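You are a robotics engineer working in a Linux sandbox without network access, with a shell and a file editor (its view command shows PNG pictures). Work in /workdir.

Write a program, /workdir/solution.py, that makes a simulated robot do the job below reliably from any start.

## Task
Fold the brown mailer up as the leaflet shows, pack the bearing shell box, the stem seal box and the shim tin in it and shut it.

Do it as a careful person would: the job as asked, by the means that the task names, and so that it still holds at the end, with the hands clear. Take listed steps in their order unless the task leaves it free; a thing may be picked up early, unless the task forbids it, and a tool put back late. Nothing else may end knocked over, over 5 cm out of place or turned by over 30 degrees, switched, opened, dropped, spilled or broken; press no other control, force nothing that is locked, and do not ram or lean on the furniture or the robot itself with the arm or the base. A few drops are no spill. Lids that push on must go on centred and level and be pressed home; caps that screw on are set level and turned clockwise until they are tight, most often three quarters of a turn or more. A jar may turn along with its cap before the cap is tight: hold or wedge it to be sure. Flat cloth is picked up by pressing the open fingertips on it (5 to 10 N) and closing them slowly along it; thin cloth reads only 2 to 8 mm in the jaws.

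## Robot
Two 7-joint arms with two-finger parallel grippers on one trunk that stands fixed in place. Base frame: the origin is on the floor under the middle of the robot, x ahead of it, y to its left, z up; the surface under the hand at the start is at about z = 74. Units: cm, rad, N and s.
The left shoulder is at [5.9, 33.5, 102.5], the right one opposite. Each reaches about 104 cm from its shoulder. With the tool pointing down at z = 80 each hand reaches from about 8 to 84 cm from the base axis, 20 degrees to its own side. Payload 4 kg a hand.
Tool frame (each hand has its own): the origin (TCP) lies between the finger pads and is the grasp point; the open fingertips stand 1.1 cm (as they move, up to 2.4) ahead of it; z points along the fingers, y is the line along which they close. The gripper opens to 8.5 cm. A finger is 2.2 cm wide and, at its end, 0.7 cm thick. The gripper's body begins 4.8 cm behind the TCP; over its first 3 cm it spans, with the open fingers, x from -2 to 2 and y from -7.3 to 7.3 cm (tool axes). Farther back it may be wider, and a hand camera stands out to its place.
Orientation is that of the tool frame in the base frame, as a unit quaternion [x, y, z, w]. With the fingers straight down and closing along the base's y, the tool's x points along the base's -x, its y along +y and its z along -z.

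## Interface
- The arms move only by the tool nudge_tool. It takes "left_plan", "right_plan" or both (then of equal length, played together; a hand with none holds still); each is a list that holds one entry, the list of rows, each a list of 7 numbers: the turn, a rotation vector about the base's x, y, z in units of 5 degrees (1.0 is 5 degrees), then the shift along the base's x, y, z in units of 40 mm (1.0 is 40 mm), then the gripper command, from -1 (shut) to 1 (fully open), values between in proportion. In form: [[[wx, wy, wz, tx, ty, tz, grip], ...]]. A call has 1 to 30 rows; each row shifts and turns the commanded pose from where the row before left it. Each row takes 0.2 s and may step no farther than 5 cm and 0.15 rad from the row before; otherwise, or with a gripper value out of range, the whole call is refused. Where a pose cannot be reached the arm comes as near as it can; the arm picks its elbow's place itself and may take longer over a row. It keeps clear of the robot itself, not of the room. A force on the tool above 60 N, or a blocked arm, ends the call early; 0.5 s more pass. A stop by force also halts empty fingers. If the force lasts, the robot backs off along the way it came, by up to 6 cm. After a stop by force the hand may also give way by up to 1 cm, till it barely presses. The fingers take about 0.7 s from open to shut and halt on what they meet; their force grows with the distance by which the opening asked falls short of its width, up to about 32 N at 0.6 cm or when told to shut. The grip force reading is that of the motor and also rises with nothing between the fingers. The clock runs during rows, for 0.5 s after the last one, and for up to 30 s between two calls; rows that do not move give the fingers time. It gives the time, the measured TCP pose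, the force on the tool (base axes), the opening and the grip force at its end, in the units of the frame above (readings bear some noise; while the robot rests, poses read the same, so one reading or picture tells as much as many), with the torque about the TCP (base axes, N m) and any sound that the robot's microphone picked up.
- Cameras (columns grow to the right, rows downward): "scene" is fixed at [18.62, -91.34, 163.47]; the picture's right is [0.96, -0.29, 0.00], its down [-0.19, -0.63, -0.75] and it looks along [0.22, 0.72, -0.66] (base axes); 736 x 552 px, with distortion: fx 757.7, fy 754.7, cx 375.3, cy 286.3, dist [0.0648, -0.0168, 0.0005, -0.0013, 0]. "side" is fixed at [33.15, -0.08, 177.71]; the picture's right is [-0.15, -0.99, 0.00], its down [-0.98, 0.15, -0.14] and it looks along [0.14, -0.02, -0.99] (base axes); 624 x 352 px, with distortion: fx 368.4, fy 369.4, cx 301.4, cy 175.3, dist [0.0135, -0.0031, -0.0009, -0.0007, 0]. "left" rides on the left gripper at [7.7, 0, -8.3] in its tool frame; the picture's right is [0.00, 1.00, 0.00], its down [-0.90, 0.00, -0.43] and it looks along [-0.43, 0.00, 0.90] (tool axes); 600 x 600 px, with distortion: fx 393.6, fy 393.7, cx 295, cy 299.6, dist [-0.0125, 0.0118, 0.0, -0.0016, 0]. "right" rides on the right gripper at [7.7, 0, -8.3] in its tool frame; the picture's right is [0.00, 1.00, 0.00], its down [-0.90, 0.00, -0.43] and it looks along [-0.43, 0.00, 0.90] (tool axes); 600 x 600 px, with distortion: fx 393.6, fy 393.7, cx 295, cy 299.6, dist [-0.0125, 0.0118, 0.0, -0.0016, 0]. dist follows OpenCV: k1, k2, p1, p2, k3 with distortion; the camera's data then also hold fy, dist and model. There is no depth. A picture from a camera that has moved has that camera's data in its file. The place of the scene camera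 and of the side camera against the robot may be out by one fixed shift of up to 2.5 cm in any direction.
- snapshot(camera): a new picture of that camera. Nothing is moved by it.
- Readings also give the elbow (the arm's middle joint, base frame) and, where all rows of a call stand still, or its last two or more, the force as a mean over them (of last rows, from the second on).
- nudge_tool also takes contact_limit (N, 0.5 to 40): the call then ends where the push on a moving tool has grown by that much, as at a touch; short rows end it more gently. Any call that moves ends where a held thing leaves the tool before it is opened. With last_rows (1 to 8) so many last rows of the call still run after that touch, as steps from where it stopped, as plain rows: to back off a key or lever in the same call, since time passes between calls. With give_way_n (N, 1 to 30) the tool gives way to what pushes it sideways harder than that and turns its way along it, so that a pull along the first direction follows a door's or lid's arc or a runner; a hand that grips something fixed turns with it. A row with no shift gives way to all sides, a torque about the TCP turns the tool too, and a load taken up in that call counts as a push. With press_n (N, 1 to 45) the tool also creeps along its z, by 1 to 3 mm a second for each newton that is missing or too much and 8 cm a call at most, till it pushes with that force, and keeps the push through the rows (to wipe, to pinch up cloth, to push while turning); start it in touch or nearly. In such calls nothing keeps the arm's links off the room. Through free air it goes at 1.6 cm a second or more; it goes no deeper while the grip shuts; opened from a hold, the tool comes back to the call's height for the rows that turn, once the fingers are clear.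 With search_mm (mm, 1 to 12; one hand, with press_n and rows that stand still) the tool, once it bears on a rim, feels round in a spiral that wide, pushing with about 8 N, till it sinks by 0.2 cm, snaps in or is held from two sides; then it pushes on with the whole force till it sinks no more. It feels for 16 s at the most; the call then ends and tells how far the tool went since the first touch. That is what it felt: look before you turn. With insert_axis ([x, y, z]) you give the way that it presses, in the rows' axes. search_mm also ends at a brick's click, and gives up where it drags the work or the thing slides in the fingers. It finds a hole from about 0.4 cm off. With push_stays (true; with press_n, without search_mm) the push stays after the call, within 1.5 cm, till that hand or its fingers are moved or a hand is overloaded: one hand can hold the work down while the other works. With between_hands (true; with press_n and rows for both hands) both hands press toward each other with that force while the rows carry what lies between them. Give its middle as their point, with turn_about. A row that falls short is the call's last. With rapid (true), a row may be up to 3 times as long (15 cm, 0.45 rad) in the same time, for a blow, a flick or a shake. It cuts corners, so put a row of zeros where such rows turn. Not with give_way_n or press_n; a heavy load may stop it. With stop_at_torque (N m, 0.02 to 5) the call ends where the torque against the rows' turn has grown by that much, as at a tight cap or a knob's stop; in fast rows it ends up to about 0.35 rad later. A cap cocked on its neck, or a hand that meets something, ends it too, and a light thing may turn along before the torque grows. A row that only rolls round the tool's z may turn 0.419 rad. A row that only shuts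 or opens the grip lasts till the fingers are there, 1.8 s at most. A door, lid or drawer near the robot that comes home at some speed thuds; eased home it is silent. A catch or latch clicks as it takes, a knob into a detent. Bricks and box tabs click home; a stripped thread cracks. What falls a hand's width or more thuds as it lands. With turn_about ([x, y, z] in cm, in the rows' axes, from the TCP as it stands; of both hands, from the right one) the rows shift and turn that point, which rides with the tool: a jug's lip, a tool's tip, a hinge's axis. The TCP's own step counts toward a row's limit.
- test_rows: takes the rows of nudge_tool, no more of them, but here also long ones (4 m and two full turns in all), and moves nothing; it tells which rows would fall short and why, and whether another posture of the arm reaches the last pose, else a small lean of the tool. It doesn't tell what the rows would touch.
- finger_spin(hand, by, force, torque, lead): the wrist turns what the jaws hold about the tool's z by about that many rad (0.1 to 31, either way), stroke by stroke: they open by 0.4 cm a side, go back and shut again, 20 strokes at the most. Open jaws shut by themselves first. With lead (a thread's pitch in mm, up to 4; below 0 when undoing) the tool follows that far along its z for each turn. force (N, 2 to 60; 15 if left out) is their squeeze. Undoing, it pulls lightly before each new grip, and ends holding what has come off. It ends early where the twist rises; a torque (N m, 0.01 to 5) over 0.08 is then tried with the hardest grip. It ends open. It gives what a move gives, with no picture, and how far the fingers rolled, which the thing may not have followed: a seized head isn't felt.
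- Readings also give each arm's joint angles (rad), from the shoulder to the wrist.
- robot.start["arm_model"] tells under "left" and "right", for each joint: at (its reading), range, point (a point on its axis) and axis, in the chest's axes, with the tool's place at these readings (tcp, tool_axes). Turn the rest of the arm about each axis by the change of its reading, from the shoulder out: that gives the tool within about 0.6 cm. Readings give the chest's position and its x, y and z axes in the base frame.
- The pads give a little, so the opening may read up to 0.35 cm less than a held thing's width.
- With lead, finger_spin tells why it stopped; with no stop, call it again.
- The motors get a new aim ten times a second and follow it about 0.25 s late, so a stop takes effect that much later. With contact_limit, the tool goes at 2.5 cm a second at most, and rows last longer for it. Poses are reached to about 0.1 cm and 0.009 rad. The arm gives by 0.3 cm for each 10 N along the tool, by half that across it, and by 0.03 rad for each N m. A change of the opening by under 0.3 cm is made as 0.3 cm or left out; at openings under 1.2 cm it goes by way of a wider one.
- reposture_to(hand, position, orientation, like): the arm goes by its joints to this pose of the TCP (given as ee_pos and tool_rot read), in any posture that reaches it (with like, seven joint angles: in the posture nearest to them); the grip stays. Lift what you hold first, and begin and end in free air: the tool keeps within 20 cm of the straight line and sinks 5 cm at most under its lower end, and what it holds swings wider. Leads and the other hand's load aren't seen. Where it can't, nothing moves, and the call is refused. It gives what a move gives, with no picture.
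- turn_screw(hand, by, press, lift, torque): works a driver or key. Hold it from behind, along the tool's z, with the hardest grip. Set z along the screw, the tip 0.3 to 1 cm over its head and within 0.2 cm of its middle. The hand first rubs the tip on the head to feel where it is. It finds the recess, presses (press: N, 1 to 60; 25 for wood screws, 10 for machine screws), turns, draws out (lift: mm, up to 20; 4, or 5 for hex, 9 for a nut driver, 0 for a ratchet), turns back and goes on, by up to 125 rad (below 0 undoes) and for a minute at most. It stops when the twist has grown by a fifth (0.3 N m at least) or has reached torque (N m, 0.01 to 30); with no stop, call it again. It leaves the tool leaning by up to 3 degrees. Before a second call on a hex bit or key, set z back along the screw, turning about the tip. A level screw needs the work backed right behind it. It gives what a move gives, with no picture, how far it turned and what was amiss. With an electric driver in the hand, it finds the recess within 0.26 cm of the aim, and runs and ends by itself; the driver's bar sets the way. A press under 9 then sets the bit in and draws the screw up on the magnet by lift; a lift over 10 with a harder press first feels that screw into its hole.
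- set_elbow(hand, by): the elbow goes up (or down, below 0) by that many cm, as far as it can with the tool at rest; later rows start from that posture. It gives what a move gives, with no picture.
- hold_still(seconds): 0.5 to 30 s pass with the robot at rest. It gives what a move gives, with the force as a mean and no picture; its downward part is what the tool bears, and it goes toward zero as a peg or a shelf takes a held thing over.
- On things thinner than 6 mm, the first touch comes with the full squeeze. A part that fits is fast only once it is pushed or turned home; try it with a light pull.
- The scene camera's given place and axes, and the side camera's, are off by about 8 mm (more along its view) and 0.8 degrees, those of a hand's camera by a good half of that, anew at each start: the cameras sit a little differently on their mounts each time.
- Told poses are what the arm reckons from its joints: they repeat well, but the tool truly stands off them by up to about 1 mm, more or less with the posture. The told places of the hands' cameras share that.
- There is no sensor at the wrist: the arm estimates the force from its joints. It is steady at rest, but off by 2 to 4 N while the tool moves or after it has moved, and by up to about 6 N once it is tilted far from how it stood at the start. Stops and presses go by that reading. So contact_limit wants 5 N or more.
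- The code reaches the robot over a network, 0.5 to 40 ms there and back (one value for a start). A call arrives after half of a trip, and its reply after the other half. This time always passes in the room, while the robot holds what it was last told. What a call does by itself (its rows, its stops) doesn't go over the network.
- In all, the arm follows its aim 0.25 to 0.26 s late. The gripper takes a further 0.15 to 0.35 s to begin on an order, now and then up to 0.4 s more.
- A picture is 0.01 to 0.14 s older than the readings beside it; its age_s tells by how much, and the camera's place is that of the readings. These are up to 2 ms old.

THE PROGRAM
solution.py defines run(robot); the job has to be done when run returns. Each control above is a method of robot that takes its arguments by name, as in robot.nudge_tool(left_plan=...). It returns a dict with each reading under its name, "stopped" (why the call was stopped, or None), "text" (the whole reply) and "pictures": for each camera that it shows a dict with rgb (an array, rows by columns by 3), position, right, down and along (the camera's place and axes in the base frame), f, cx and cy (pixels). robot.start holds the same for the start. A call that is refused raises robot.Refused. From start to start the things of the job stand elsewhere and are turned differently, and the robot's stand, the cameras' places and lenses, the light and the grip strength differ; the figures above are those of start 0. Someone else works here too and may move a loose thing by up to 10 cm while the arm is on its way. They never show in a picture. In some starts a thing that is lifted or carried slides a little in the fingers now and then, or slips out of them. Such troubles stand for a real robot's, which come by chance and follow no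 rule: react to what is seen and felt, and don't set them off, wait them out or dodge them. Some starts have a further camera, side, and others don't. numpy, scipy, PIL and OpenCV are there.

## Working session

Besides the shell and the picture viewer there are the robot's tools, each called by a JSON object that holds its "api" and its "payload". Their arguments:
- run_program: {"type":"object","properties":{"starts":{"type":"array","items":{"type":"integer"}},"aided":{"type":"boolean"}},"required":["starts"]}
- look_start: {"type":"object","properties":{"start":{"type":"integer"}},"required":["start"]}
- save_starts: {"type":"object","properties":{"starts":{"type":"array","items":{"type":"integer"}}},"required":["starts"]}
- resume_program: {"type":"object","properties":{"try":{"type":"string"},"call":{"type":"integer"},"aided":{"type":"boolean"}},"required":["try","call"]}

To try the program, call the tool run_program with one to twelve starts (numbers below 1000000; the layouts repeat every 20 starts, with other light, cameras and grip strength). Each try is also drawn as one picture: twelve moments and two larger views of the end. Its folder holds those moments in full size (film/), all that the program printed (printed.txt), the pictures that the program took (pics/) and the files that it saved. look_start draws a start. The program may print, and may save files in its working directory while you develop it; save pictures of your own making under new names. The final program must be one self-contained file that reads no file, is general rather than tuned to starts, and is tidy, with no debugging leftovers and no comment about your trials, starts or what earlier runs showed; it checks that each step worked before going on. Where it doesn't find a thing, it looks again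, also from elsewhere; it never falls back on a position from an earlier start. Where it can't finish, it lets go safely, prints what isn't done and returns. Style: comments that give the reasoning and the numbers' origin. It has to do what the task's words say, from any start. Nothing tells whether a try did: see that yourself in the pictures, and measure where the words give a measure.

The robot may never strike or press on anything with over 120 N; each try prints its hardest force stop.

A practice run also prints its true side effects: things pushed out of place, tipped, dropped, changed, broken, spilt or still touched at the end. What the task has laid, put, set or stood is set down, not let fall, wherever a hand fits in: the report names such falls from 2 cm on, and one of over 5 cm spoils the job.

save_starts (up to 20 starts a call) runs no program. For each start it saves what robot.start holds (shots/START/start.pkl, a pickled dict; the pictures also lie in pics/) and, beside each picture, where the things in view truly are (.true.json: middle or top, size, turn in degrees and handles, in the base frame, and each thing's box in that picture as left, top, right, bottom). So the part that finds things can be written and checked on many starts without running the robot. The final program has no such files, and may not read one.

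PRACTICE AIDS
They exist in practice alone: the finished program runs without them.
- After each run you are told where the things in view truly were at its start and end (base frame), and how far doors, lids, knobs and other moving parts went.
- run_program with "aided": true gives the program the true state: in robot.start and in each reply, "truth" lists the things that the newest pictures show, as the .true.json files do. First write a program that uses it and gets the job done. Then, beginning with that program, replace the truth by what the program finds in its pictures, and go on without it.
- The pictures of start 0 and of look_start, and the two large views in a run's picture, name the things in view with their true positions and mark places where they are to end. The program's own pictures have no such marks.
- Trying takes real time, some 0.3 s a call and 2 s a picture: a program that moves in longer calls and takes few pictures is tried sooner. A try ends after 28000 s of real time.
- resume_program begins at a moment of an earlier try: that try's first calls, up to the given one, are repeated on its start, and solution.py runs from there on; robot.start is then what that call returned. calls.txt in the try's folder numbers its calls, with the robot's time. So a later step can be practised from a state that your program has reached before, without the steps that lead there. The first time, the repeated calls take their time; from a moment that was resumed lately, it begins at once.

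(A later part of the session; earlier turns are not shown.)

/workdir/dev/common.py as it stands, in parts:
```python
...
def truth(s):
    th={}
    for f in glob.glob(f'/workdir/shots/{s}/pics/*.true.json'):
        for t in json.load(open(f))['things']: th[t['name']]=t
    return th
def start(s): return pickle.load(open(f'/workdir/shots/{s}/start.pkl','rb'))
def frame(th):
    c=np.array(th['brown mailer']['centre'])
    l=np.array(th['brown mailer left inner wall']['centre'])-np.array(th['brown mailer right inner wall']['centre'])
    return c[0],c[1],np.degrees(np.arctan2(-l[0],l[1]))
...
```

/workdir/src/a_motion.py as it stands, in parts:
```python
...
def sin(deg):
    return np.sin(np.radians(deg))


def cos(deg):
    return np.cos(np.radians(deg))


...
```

{"api": "run_program", "payload": {"starts": [13], "aided": true}}

```text
start 13: the program ran to its end; ended at 32 s after 29 calls; force stops 0; side effects: mailer back is still touched; picture: runs/023_start13/film.png
truly, at the start (base frame, cm): brown mailer middle [56.3, 6.7, 74.1], turned -99.0 degrees; bearing shell box middle [66.8, -29.2, 74.8], turned 166.0 degrees; brown mailer inside top [56.7, 6.7, 74.3], turned -99.0 degrees; stem seal box middle [72.5, 31.4, 74.8], turned -86.0 degrees; shim tin middle [56.4, -34.4, 74.8], turned -159.0 degrees; brown mailer left front ear middle [48.9, 20.8, 74.1], turned to -0.0 degrees (shut 90.0, open 0.0); brown mailer left outer wall middle [58.4, 20.4, 74.1], turned to 0.0 degrees (shut 90.0, open 0.0); brown mailer front wall middle [46.8, 8.2, 74.1], turned to 0.0 degrees (shut 90.0, open 0.0); brown mailer left wall top middle [59.0, 24.1, 74.1], turned to 0.0 degrees (shut 90.0, open 0.0); brown mailer left inner wall middle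 [59.5, 27.8, 74.1], turned to 0.0 degrees (shut 90.0, open 0.0); brown mailer right inner wall middle [53.1, -14.3, 74.1], turned to 0.0 degrees (shut 90.0, open 0.0); brown mailer left back ear middle [67.6, 17.9, 74.1], turned to 0.0 degrees (shut 90.0, open 0.0); brown mailer right wall top middle [53.6, -10.7, 74.1], turned to 0.0 degrees (shut 90.0, open 0.0); brown mailer back wall middle [65.8, 5.3, 74.1], turned to -0.0 degrees (shut 90.0, open 0.0); brown mailer right outer wall middle [54.2, -6.9, 74.1], turned to 0.0 degrees (shut 90.0, open 0.0); brown mailer right front ear middle [45.0, -4.4, 74.1], turned to -0.0 degrees (shut 90.0, open 0.0)
truly, at the end (base frame, cm): brown mailer middle [55.2, 6.6, 74.2], turned -99.0 degrees; bearing shell box middle [66.8, -29.2, 74.8], turned 166.0 degrees; brown mailer inside top [55.6, 6.5, 74.3], turned -99.0 degrees; stem seal box middle [72.5, 31.4, 74.8], turned -86.0 degrees; shim tin middle [56.4, -34.4, 74.8], turned -159.0 degrees; brown mailer back wall middle [64.7, 5.1, 74.1], turned to 0.0 degrees (shut 90.0, open 0.0); brown mailer left outer wall middle [57.2, 20.2, 74.2], turned to 0.0 degrees (shut 90.0, open 0.0); brown mailer left back ear middle [66.4, 17.8, 74.2], turned to 0.0 degrees (shut 90.0, open 0.0); brown mailer front wall middle [45.7, 8.0, 74.2], turned to 0.1 degrees (shut 90.0, open 0.0); brown mailer left wall top middle [57.8, 23.9, 74.2], turned to -0.0 degrees (shut 90.0, open 0.0); brown mailer lid middle [74.0, 3.7, 74.2], turned to 0.0 degrees (shut 90.0, open 0.0); brown mailer right back ear middle [62.6, -7.5, 74.2], turned to 0.0 degrees (shut 90.0, open 0.0); brown mailer right outer wall middle [53.1, -7.1, 74.2], turned to 0.0 degrees (shut 90.0, open 0.0); brown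 mailer left front ear middle [47.7, 20.6, 74.2], turned to 0.0 degrees (shut 90.0, open 0.0); brown mailer left lid wing middle [75.8, 15.4, 74.2], turned to 0.0 degrees (shut 90.0, open 0.0); brown mailer left inner wall middle [58.4, 27.6, 74.2], turned to -0.0 degrees (shut 90.0, open 0.0)
truly, parts that move: brown mailer left front ear turns from 90 (shut) to 0 (open) degrees: -0 at the start, -0 to -0 on the way, 0 at the end; brown mailer left outer wall turns from 90 (shut) to 0 (open) degrees: 0 at the start, 0 to 0.1 on the way, 0 at the end; brown mailer front wall turns from 90 (shut) to 0 (open) degrees: 0 at the start, 0 to 0.1 on the way, 0.1 at the end; brown mailer left wall top turns from 90 (shut) to 0 (open) degrees: 0 at the start, 0 to 0 on the way, -0 at the end; brown mailer left inner wall turns from 90 (shut) to 0 (open) degrees: 0 at the start, 0 to 0 on the way, -0 at the end; brown mailer right inner wall turns from 90 (shut) to 0 (open) degrees: 0 at the start, 0 to 0 on the way, 0 at the end; brown mailer left back ear turns from 90 (shut) to 0 (open) degrees: 0 at the start, 0 to 0 on the way, 0 at the end; brown mailer right wall top turns from 90 (shut) to 0 (open) degrees: 0 at the start, 0 to 0 on the way, 0 at the end
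0 8 0.5 8 hand [-2.83  0.07 -0.01] card [-1.4  0.   0. ] -8.307824092082058 [ 1.4 -1.1  6.1]
0 8 0.5 0 hand [ 2.91 -0.08  0.01] card [1.5 0.  0. ] -8.807824092082058 [-4.3 -1.1  8.6]
0 15 0.5 0 hand [-2.11 -0.06  0.01] card [-1.2 -0.1  0. ] -8.307824092082058 [ 6.   0.4 16.4]
0 4 0.5 0 hand [ 2.88  0.05 -0.03] card [0.8 0.  0. ] -8.807824092082058 [-2.3  0.2  1.8]
0 8 0.2 0 hand [-2.61 -0.02  0.01] card [-1.3  0.   0. ] -8.807824092082058 [3.2 0.4 7.6]
  note: stopped in row 3 (left hand): the held thing left the tool; the commanded pose is now the measured one
FAILED a move was stopped: stopped in row 3 (left hand): the held thing left the tool; the commanded pose is now the measured one
at fail t=32 [55.2  6.6  0.2] -9 t0  | L [ 0 -1  4] R [ 0  1 -2]
```

```bash
cd /workdir; ls; ls src dev runs; cat dev/mk.sh; cat src/a_motion.py
```

```text
__pycache__
dev
pics
runs
shots
solution.py
src
start0
dev:
a.png
b.png
common.py
grip.py
kin.py
lib0.py
lib1.py
mk.sh
ortho.py
scenes0.png
scenes1.png
sheet.py
summ.py
top.py
top2.py

runs:
002_start0
003_start8
004_start8
005_start8
006_start8
007_start8
008_start8
009_start0
010_start0
011_start1
012_start1
013_start1
014_start1
015_start1
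016_start1
017_start8
018_start8
019_start8
020_start8
021_start8
022_start10
022_start13
023_start13

src:
a_motion.py
c_job.py
z_dev.py
#!/bin/bash
cd /workdir; cat src/a_*.py src/b_*.py src/c_*.py src/z_dev.py - 2>/dev/null > solution.py; python3 -m py_compile solution.py
import numpy as np
import cv2
from scipy.spatial.transform import Rotation

LEFT, RIGHT = 1, -1              # a hand is named by the sign of y on its side
NAME = {LEFT: 'left', RIGHT: 'right'}
TABLE = 74.0
TIP = 2.41                       # the shut fingertips stand this far ahead of the TCP
SHUT, OPEN = 0.0, 8.5
X, Y, Z = np.eye(3)


class Failed(Exception):
    """A step could not be done or did not hold."""


def vec(*v):
    return np.array(v, float)


def sin(deg):
    return np.sin(np.radians(deg))


def cos(deg):
    return np.cos(np.radians(deg))


def turn(axis, deg):
    return Rotation.from_rotvec(np.radians(deg) * np.asarray(axis, float)).as_matrix()


def leaning(lean_x, lean_y):
    return Rotation.from_rotvec(np.radians([-lean_y, lean_x, 0])).as_matrix()


def attitude(yaw, lean_x=0.0, lean_y=0.0):
    """Tool axes of a hand that points down, is turned by yaw (0: its camera faces the robot)
    and then leans its wrist by so many degrees towards +x and +y."""
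    return leaning(lean_x, lean_y) @ turn(Z, yaw) @ np.diag([-1.0, 1.0, -1.0])


def attitude_angles(axes, hand):
    """Inverse of attitude(). The wrist's range is a full turn about 130 degrees inwards."""
    up = -axes[:, 2]
    flat = max(np.hypot(up[0], up[1]), 1e-9)
    lean = np.degrees(np.arctan2(flat, up[2])) * up[:2] / flat
    camera = leaning(*lean).T @ axes[:, 0]
    yaw = np.degrees(np.arctan2(-camera[1], -camera[0]))
    return vec((yaw - 130 * hand + 180) % 360 - 180 + 130 * hand, *lean)


class Pose:
    """Where the shut fingertips are (or would be), the tool's axes and the jaws' opening."""

    def __init__(self, tip, axes, gap=SHUT):
        self.tip, self.axes, self.gap = np.array(tip, float), axes, gap

    def shifted(self, by):
        return Pose(self.tip + by, self.axes, self.gap)

    def backed(self, by):
        return self.shifted(-by * self.axes[:, 2])

    def opened(self, gap):
        return Pose(self.tip, self.axes, gap)

    def turned(self, point, axis, deg):
        rot = turn(axis, deg)
        return Pose(point + rot @ (self.tip - point), rot @ self.axes, self.gap)

    def mirrored(self, side):
        """Poses are written for the left side; this gives them for the side asked."""
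        flip = np.diag([1.0, side, 1.0])
        return Pose(flip @ self.tip, flip @ self.axes @ flip, self.gap)


def pose(x, y, z, yaw=0.0, lean_x=0.0, lean_y=0.0, gap=SHUT):
    return Pose((x, y, z), attitude(yaw, lean_x, lean_y), gap)


class Frame:
    """A place on the table: origin on the table top, turned by yaw about the vertical."""

    def __init__(self, x, y, yaw, z=TABLE):
        self.origin, self.yaw, self.rot = vec(x, y, z), yaw, turn(Z, yaw)

    def point(self, p):
        return self.origin + np.asarray(p, float) @ self.rot.T

    def local(self, p):
        return (np.asarray(p, float) - self.origin) @ self.rot

    def __call__(self, p, side=LEFT):
        p = p.mirrored(side)
        return Pose(self.point(p.tip), self.rot @ p.axes, p.gap)


# Corners of the shut fingertips in tool axes: 2.2 by 1.5 cm at the end, 2.7 thick from 0.6 cm up.
TIP_CORNERS = np.array([(x, s * y, z) for x in (-1.1, 1.1) for s in (-1, 1) for y, z in ((.75, 0), (1.35, -.6))])


def touching(point, normal, axes):
    """The pose at which the shut fingertips just touch a card whose middle plane passes through point."""
    return Pose(point + normal * (.15 + np.max(-TIP_CORNERS @ axes.T @ normal)), axes)


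class Arms:
    """Turns lists of poses into rows for nudge_tool and keeps track of what was commanded."""

    def __init__(self, robot):
        self.robot, self.reply = robot, robot.start
        self.aim = {hand: self.measured(hand) for hand in NAME}

    def read(self, hand, what):
        return np.array(self.reply[NAME[hand] + '_' + what], float)

    def gap(self, hand):
        return float(self.read(hand, 'finger_gap'))

    def measured(self, hand, gap=None):
        axes = Rotation.from_quat(self.read(hand, 'tool_rot')).as_matrix()
        if gap is None:
            gap = min(OPEN, self.gap(hand)) if self.gap(hand) > .6 else SHUT
        return Pose(self.read(hand, 'ee_pos') + TIP * axes[:, 2], axes, gap)

    def move(self, plans, step=3.0, swing=7.5, **options):
        """Takes each hand through its poses, all in step, at most step cm and swing degrees a row
        (0.2 s). Returns whether the move was cut short by a touch."""
        rows, ends = {hand: [] for hand in plans}, {hand: [] for hand in plans}
        at = {hand: self.aim[hand] for hand in plans}
        for i in range(max(len(plan) for plan in plans.values())):
            legs = {}
            for hand, plan in plans.items():
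                goal = plan[min(i, len(plan) - 1)]
                start, end = (np.r_[p.tip, attitude_angles(p.axes, hand)] for p in (at[hand], goal))
                legs[hand] = start, end - start, goal.gap
            count = max(max(np.linalg.norm(d[:3]) / step, np.linalg.norm(d[3:]) / swing) for _, d, _ in legs.values())
            count = max(1, int(np.ceil(count - 1e-6)))
            for hand, (start, change, gap) in legs.items():
                for k in range(1, count + 1):
                    old, new = at[hand], pose(*(start + change * k / count), gap)
                    spin = Rotation.from_matrix(new.axes @ old.axes.T).as_rotvec()
                    shift = new.backed(TIP).tip - old.backed(TIP).tip
                    rows[hand].append(np.r_[np.degrees(spin) / 5, shift / 4, 2 * gap / OPEN - 1].tolist())
                    ends[hand].append(new)
                    at[hand] = new
        for first in range(0, len(rows[hand]), 30):
            self.reply = self.robot.nudge_tool(
                **{NAME[hand] + '_plan': [rows[hand][first:first + 30]] for hand in plans}, **options)
            short = 'out of reach' in self.reply['text']
            cut = short or bool(self.reply['stopped'])
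            for hand in plans:
                self.aim[hand] = ends[hand][first:first + 30][-1]
                if cut or 'press_n' in options:
                    self.aim[hand] = self.measured(hand, self.aim[hand].gap)
            if short:
                raise Failed('a pose was out of reach')
            if cut:
                if 'contact_limit' not in options:
                    raise Failed('a move was stopped: ' + self.reply['stopped'])
                return True
        return False

    def go(self, hand, *poses, **options):
        return self.move({hand: list(poses)}, **options)

    def grip(self, hand, gap):
        self.go(hand, *[self.aim[hand].opened(gap)] * 4)
        return self.gap(hand)

    def press(self, hand, newtons=24):
        """Bears down and keeps doing so while the other hand works."""
        self.go(hand, *[self.aim[hand]] * 4, press_n=newtons, push_stays=True)

    def wait(self, seconds):
        self.reply = self.robot.hold_still(seconds=seconds)
```

```bash
cd /workdir; cat src/c_job.py; cat src/z_dev.py; cat dev/common.py; cat dev/sheet.py; cat dev/kin.py
```

```text
# The blank, in its own frame: origin under the floor's middle, x towards the lid, y to the left.
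HALF_X, HALF_Y = 6.15, 10.32     # the floor's creases
WALL = 6.92                      # from a floor crease to the wall's top
CARD = .3


class Job:
    def __init__(self, robot):
        self.robot, self.arms = robot, Arms(robot)
        self.box = None

    def look(self):
        D.snap('look', 'side')
        self.box = D.frame()

    def front_wall(self):
        arms = self.arms
        # The end of the wall that is nearer to the table's edge is lifted, by the hand on that side.
        hand = LEFT if self.box.yaw > 0 else RIGHT
        box, holder = self.box, -hand
        lean = -18
        axes = attitude(90, lean)
        up, face = -axes[:, 2], vec(cos(lean), 0, -sin(lean))
        hinge = vec(-HALF_X, 4, CARD / 2)

        def pushing(angle, inside=0.0):
            along, outward = vec(-cos(angle), 0, sin(angle)), vec(-sin(angle), 0, -cos(angle))
            if angle < 90 + lean:
                return Pose(hinge + WALL * along + .15 * outward - 2 * up + (inside - 1.35) * face, axes)
            return touching(hinge + 5.2 * along, outward, axes)

        hold = pose(3.5, 3, CARD, 90, 8)
        arms.move({hand: [box(pushing(0, -.5).backed(14), hand)], holder: [box(hold.backed(12), holder)]})
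        arms.go(holder, box(hold.backed(.4), holder))
        for _ in range(6):
            arms.go(hand, box(pushing(0, -.5).backed(3.5), hand))
            blocked = arms.go(hand, box(pushing(0, -.5), hand), step=.5, contact_limit=8)
            print('probe',blocked,arms.measured(hand).tip)
            drag = -X * (2.5 if blocked else 1.5)
            arms.go(hand, arms.aim[hand].backed(3 * blocked), arms.aim[hand].backed(3 * blocked).shifted(drag))
            arms.press(holder, 8)
            arms.go(holder, arms.aim[holder].shifted(drag), step=.5, press_n=8)
            box = Frame(*(box.origin + drag)[:2], box.yaw)
            D.show('dragged',box)
            if not blocked:
                break
        arms.press(holder)
        self.look(); box=self.box
        arms.go(hand, box(pushing(0, .4), hand), step=.3); D.show('touch',box)
        for aa in ((5,10,15,20),(30,40,50,60),range(70,146,15)):
            arms.go(hand, *[box(pushing(a, .4), hand) for a in aa], step=.8); D.show('%d'%aa[-1],box)
        arms.go(hand, box(pushing(148), hand), step=.8); D.show('148',box)
        arms.wait(5); D.show('held',box)
        arms.go(hand, *[box(pushing(a), hand) for a in (130, 110, 90, 75)], step=1.5)
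        arms.move({h: [arms.aim[h].backed(14)] for h in NAME})
        D.show('done',box)

# ---------------------------------------------------------------- dev aids
import pickle
np.set_printoptions(precision=2,suppress=True,linewidth=200)
SHORT={'front wall':'F','back wall':'B','lid':'Lid','tuck flap':'T','left front ear':'lfe','right front ear':'rfe','left back ear':'lbe','right back ear':'rbe',
 'left outer wall':'lo','right outer wall':'ro','left wall top':'lt','right wall top':'rt','left inner wall':'li','right inner wall':'ri','left lid wing':'lw','right lid wing':'rw'}
class Dev:
    def __init__(s,robot):
        s.r=robot; s.pics={}; s.th={}; s.fresh={}; s.last=robot.start; s.start=robot.start; s.Refused=robot.Refused; s.keep(robot.start)
    def keep(s,r):
        t=r.get('truth') or []
        if isinstance(t,dict): t=t['things']
        s.fresh={x['name']:x for x in t}; s.th.update(s.fresh); s.last={**s.last,**r}
        for l in r['text'].split('\n'):
            if not l.startswith(('time_s','left_','right_','chest','truth','left joints allow','right joints allow','stops so far','taken')) and 'as much as was asked' not in l and r is not s.start:
                print('  note:',l[:230])
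        return r
    def __getattr__(s,n):
        f=getattr(s.r,n)
        return lambda **kw: s.keep(f(**kw))
    def snap(s,n,c): s.pics[n]=s.snapshot(camera=c)['pictures'][c]
    def ang(s): return {SHORT[k[13:]]:v['now'] for k,v in s.fresh.items() if 'now' in v}
    def frame(s):
        m=s.th['brown mailer']; a=m['yaw']+90
        for n,sg in (('front wall',1),('back wall',1),('left outer wall',0),('right outer wall',0)):
            t=s.fresh.get('brown mailer '+n)
            if t:
                b=np.degrees(np.arctan2(t['axis'][1],t['axis'][0])); b=(b-a+45)%90-45+a; a=(a+b)/2; break
        return Frame(m['centre'][0],m['centre'][1],a)
    def show(s,tag,fr=None):
        m=s.fresh.get('brown mailer'); w=''
        if m: w='%s %.0f t%s'%(np.array(m['centre'])-[0,0,74] if fr is None else fr.local(m['centre']),m['yaw']+90-(fr.yaw if fr else 0),m['tilt'])
        print(tag,'t=%.0f'%s.last['time_s'],w,' '.join('%s=%.0f'%(k,v) for k,v in sorted(s.ang().items()) if abs(v)>=1.5),
              '| L',np.round(s.last['left_ft_force']).astype(int),'R',np.round(s.last['right_ft_force']).astype(int))
    def where(s,n):
        t=s.fresh.get('brown mailer '+n); return None if t is None else np.array(t['centre'])
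    def save(s): pickle.dump(s.pics,open('probe.pkl','wb'))
def run(robot):
    global D
    D=Dev(robot)
    try: test(Job(D))
    except Failed as e: print('FAILED',e); D.show('at fail')
    finally: D.save()
import pickle,numpy as np,cv2,json,glob
from PIL import Image
def proj(p,P):
    q=P-p['position']; x=q@p['right'];y=q@p['down'];z=np.maximum(q@p['along'],1e-3)
    x=x/z;y=y/z;k1,k2,p1,p2,k3=p['dist'];r2=np.minimum(x*x+y*y,3)
    f=1+k1*r2+k2*r2*r2
    xd=x*f+2*p1*x*y+p2*(r2+2*x*x); yd=y*f+p1*(r2+2*y*y)+2*p2*x*y
    return p['f']*xd+p['cx'],p['fy']*yd+p['cy']
def truth(s):
    th={}
    for f in glob.glob(f'/workdir/shots/{s}/pics/*.true.json'):
        for t in json.load(open(f))['things']: th[t['name']]=t
    return th
def start(s): return pickle.load(open(f'/workdir/shots/{s}/start.pkl','rb'))
def frame(th):
    c=np.array(th['brown mailer']['centre'])
    l=np.array(th['brown mailer left inner wall']['centre'])-np.array(th['brown mailer right inner wall']['centre'])
    return c[0],c[1],np.degrees(np.arctan2(-l[0],l[1]))
def lastrun(): return sorted(glob.glob('/workdir/runs/*'))[-1]
import sys,glob,pickle,os
from PIL import Image,ImageDraw
run=sorted(glob.glob('/workdir/runs/*'))[-1]
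d=pickle.load(open(run+'/probe.pkl','rb'))
names=sys.argv[1:] or list(d)
n=len(names);c=min(n,3) if n!=4 else 2;S=600
W=Image.new('RGB',(S*c,S*((n+c-1)//c)))
for i,k in enumerate(names):
    im=Image.fromarray(d[k]['rgb'])
    if im.size==(600,600): im=im.rotate(180)
    im.thumbnail((S,S)); ImageDraw.Draw(im).text((5,5),k,fill=(255,255,0))
    W.paste(im,((i%c)*S,(i//c)*S))
W.save('/workdir/dev/a.png')
import numpy as np,pickle
from scipy.spatial.transform import Rotation as Rot
_d=pickle.load(open('/workdir/shots/0/start.pkl','rb'))
CH=np.array([0,0,102.48])
def rv(a,t):
    K=np.array([[0,-a[2],a[1]],[a[2],0,-a[0]],[-a[1],a[0],0]]); return np.eye(3)+np.sin(t)*K+(1-np.cos(t))*K@K
class Arm:
    def __init__(s,h,d=_d):
        m=d['arm_model'][h]; s.at=np.array(m['at']); s.rng=np.array(m['range']); s.pt=np.array(m['point'])+CH
        s.ax=np.array(m['axis']); s.ax/=np.linalg.norm(s.ax,axis=1)[:,None]; s.tcp=np.array(m['tcp'])+CH; s.R0=np.array(m['tool_axes']).T; s.q=s.at.copy(); s.h=h
    def fk(s,q):
        R=np.eye(3);t=np.zeros(3);P=[];A=[]
        for i in range(7):
            P.append(R@s.pt[i]+t);A.append(R@s.ax[i])
            Q=rv(s.ax[i],q[i]-s.at[i]); t=t+R@(s.pt[i]-Q@s.pt[i]); R=R@Q
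        return R@s.tcp+t,R@s.R0,np.array(P),np.array(A)
    def ik(s,p,R,q=None,it=40):
        q=(s.q if q is None else q).copy()
        for k in range(it):
            x,Q,P,A=s.fk(q)
            e=np.r_[(p-x)/30,Rot.from_matrix(R@Q.T).as_rotvec()]
            if np.abs(e).max()<1e-3 and k>1: break
            J=np.vstack([np.cross(A,x-P).T/30,A.T])
            mar=np.minimum(q-s.rng[:,0],s.rng[:,1]-q); mid=s.rng.mean(1)
            g=np.where(mar<.35,np.sign(mid-q)*(.35-mar),0)*.3
            Jp=J.T@np.linalg.inv(J@J.T+1e-4*np.eye(6))
            dq=Jp@e+(np.eye(7)-Jp@J)@g
            dq*=min(1,.3/np.abs(dq).max())
            q=np.clip(q+dq,s.rng[:,0],s.rng[:,1])
        return q,np.abs(e).max()
def rot(ax,a): return Rot.from_euler(ax,a,degrees=True).as_matrix()
def orient(yaw,lx,ly): return Rot.from_rotvec(np.radians([-ly,lx,0])).as_matrix()@rot('z',yaw)@np.diag([-1.,1,-1])
def reach(h,tip,yaw,lx,ly):
    a=Arm(h); x0=a.tcp+[0,0,-2.41]; q=a.q
    for f in np.linspace(0,1,16)[1:]:
        R=orient(yaw*f,lx*f,ly*f); q,e=a.ik(x0+(np.array(tip)-x0)*f-2.41*R[:,2],R,q,15)
    q,e=a.ik(np.array(tip)-2.41*R[:,2],R,q,60)
    return e<2e-3,q,a.fk(q)[2]
if __name__=='__main__':
    np.set_printoptions(precision=2,suppress=True,linewidth=200)
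    for tip in ([25,-5,76],[35,-5,76],[45,-5,76],[60,-5,76],[45,-25,76]):
        print(tip,'rows lx -60..60, cols ly -75..30')
        for lx in range(-60,61,20):
            print('%4d'%lx,' '.join('#' if reach('right',tip,-90,lx,ly)[0] else '.' for ly in range(-75,31,15)))
```

View /workdir/start0/pics/000_scene.png

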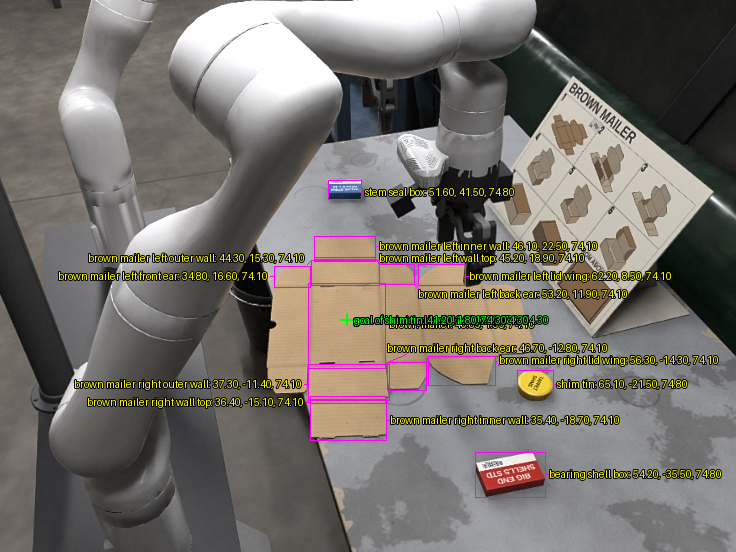

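```bash
cd /workdir; cat runs/023_start13/printed.txt | tail -20; grep -h "note:" runs/*/printed.txt | sed 's/[0-9.-]\+/N/g' | sort | uniq -c | sort -rn | head -30; python3 -c "
import pickle
d=pickle.load(open('shots/0/start.pkl','rb')); print(d.keys()); print(d['text'][:1500]); print({k:(v if k!='rgb' else v.shape) for k,v in d['pictures']['left'].items()})"
```

```text
0 8 0.5 8 hand [-2.83  0.07 -0.01] card [-1.4  0.   0. ] -8.307824092082058 [ 1.4 -1.1  6.1]
0 8 0.5 0 hand [ 2.91 -0.08  0.01] card [1.5 0.  0. ] -8.807824092082058 [-4.3 -1.1  8.6]
0 15 0.5 0 hand [-2.11 -0.06  0.01] card [-1.2 -0.1  0. ] -8.307824092082058 [ 6.   0.4 16.4]
0 4 0.5 0 hand [ 2.88  0.05 -0.03] card [0.8 0.  0. ] -8.807824092082058 [-2.3  0.2  1.8]
0 8 0.2 0 hand [-2.61 -0.02  0.01] card [-1.3  0.   0. ] -8.807824092082058 [3.2 0.4 7.6]
  note: stopped in row 3 (left hand): the held thing left the tool; the commanded pose is now the measured one
FAILED a move was stopped: stopped in row 3 (left hand): the held thing left the tool; the commanded pose is now the measured one
at fail t=32 [55.2  6.6  0.2] -9 t0  | L [ 0 -1  4] R [ 0  1 -2]
     14   note: stopped in row N (left hand): the force on the tool changed by as much as was asked; the commanded pose now lies on the row's line, as far along as the tool got
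     13   note: stops so far: N, the hardest at N N
      8   note: right hand out of reach, approached as far as the arm can: row N (row N: the arm would meet the robot's body; short by N cm and N rad)
      4   note: taken
      3   note: left hand out of reach, approached as far as the arm can: row N (row N: joint N at its end (N is at the shoulder); short by N cm and N rad)
      2   note: stopped in row N (right hand): the force on the tool changed by as much as was asked; the commanded pose now lies on the row's line, as far along as the tool got
      2   note: right hand out of reach, approached as far as the arm can: row N (row N: joint N, N at its end (N is at the shoulder); short by N cm and N rad)
      1   note: stopped in row N (right hand): the force on the tool passed its limit at N N (the readings are from after the stop); the commanded pose is now the measured one
      1   note: stopped in row N (left hand): the held thing left the tool; the commanded pose is now the measured one
      1   note: right hand out of reach, approached as far as the arm can: row N (row N: the arm would meet the other arm; short by N cm and N rad)
dict_keys(['stopped', 'text', 'time_s', 'left_ee_pos', 'left_tool_rot', 'left_ft_force', 'left_ft_torque', 'left_finger_gap', 'left_finger_force', 'left_joint angles', 'left_elbow', 'right_ee_pos', 'right_tool_rot', 'right_ft_force', 'right_ft_torque', 'right_finger_gap', 'right_finger_force', 'right_joint angles', 'right_elbow', 'chest position', 'chest axes', 'pictures', 'arm_model'])
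time_s: 0.0
left_ee_pos: [51.28, 17.98, 104.71]
left_tool_rot: [0.0, 1.0, 0.0, 0.001]
left_ft_force: [0.0, 0.0, 0.0]
left_ft_torque: [0.0, 0.0, 0.0]
left_finger_gap: 8.51
left_finger_force: 0.1
left_joint angles: [-0.108, 0.499, -0.714, 1.319, 0.323, 1.436, 2.555]
left_elbow: [25.61, 35.79, 139.59]
right_ee_pos: [49.65, -22.04, 105.14]
right_tool_rot: [0.0, 1.0, 0.001, 0.001]
right_ft_force: [0.0, 0.0, 0.0]
right_ft_torque: [0.0, 0.0, 0.0]
right_finger_gap: 8.51
right_finger_force: 0.1
right_joint angles: [-0.34, 0.497, -0.955, 1.4, 0.403, 1.445, 2.538]
right_elbow: [24.2, -40.31, 139.7]
chest position: [0.03, -0.0, 102.48]
chest axes: [[1.0, -0.0002, 0.0], [0.0002, 1.0, 0.0], [0.0, 0.0, 1.0]]
{'position': array([ 43.54,  18.01, 112.97]), 'right': array([ 9.e-04,  1.e+00, -1.e-04]), 'down': array([ 9.013e-01, -8.000e-04,  4.331e-01]), 'along': array([ 4.331e-01, -5.000e-04, -9.013e-01]), 'f': 393.6, 'cx': 295.0, 'cy': 299.6, 'fy': 393.7, 'dist': array([-0.0125,  0.0118,  0.    , -0.0016,  0.    ]), 'model': 'radial', 'age_s': 0.053, 'rgb': (600, 600, 3)}
```

```bash
cd /workdir/dev; cat > lay.py <<'E'
from common import *
half=[(-13.07,0),(-13.07,10),(-12.7,13.3),(-11.3,15.8),(-6.4,15.8),(-6.3,17.3),(-5.6,25),(5.6,25),(6.3,17.3),(6.4,15.8),(11.3,15.8),(12.7,13.3),(13.2,9.5),(13.6,10.5),(14.9,12.5),(18.4,15.3),(22.4,15.3),(24.5,9.3),(25,8.8),(31.4,7),(31.4,0)]
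out=np.array(half+[(x,-y) for x,y in half[::-1]])
S=3;W=np.full((4*300,5*390,3),255,np.uint8)
def R(a): a=np.radians(a);return np.array([[np.cos(a),-np.sin(a)],[np.sin(a),np.cos(a)]])
names=set()
for s in range(20):
    th=truth(s);x,y,a=frame(th)
    im=np.full((300,390,3),255,np.uint8)
    px=lambda p:np.round(np.c_[195-S*p[:,1],300-S*(p[:,0]-8)]).astype(np.int32)
    cv2.fillPoly(im,[px(out@R(a).T+[x,y])],(140,180,210))
    txt=''
    for n,t in th.items():
        if n.startswith('brown') or n.startswith('goal'): continue
        names.add(n)
        c=np.array(t.get('centre',t.get('top')));sz=np.array(t['size'])
        q=np.array([(1,1),(1,-1),(-1,-1),(-1,1)])*sz[:2]/2@R(t.get('yaw',0)).T+c[:2]
        col={'bearing shell box':(0,0,220),'stem seal box':(200,60,0),'shim tin':(0,200,220)}.get(n,(90,90,90))
        cv2.fillPoly(im,[px(q)],col)
        l=(c[:2]-[x,y])@R(a); txt+=' %s(%.0f,%.0f)'%(n[:4],*l)
    for yy in(33.5,-33.5): cv2.circle(im,tuple(px(np.array([[10.,yy]]))[0].tolist()),12,(0,0,0))
    cv2.putText(im,str(s),(5,20),0,.7,(0,0,0),2);cv2.rectangle(im,(0,0),(389,299),(0,0,0))
    W[s//5*300:s//5*300+300,s%5*390:s%5*390+390]=im
    print(s,txt)
print(names)
cv2.imwrite('a.png',W)
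E
python3 lay.py
```

```text
0  bear(22,-33) stem(0,41) shim(29,-17)
1  bear(11,-27) stem(32,24) shim(-2,-31)
2  bear(-3,-31) stem(25,35) shim(11,-36)
3  bear(25,-18) stem(13,45) shim(16,-29)
4  bear(-11,-31) stem(25,22) shim(-13,-18)
5  bear(12,-38) stem(5,41) shim(17,-48)
6  bear(4,-33) stem(12,26) shim(-7,-31)
7  bear(-10,-24) stem(10,30) shim(8,-27)
8  bear(-7,-33) stem(10,32) shim(23,-21)
9  bear(4,-31) stem(32,24) shim(13,-23)
10  bear(-2,-28) stem(24,27) shim(-12,-24)
11  bear(13,-25) stem(22,30) shim(5,-32)
12  bear(12,-22) stem(8,45) shim(21,-19)
13  bear(16,-34) stem(12,27) shim(6,-41)
14  bear(26,-17) stem(19,35) shim(31,-26)
15  bear(26,-17) stem(4,33) shim(30,-27)
16  bear(-21,-29) stem(22,22) shim(-10,-48)
17  bear(21,-27) stem(13,25) shim(30,-14)
18  bear(-8,-27) stem(9,34) shim(9,-26)
19  bear(-2,-41) stem(14,27) shim(8,-29)
{'stem seal box', 'bearing shell box', 'shim tin'}
```

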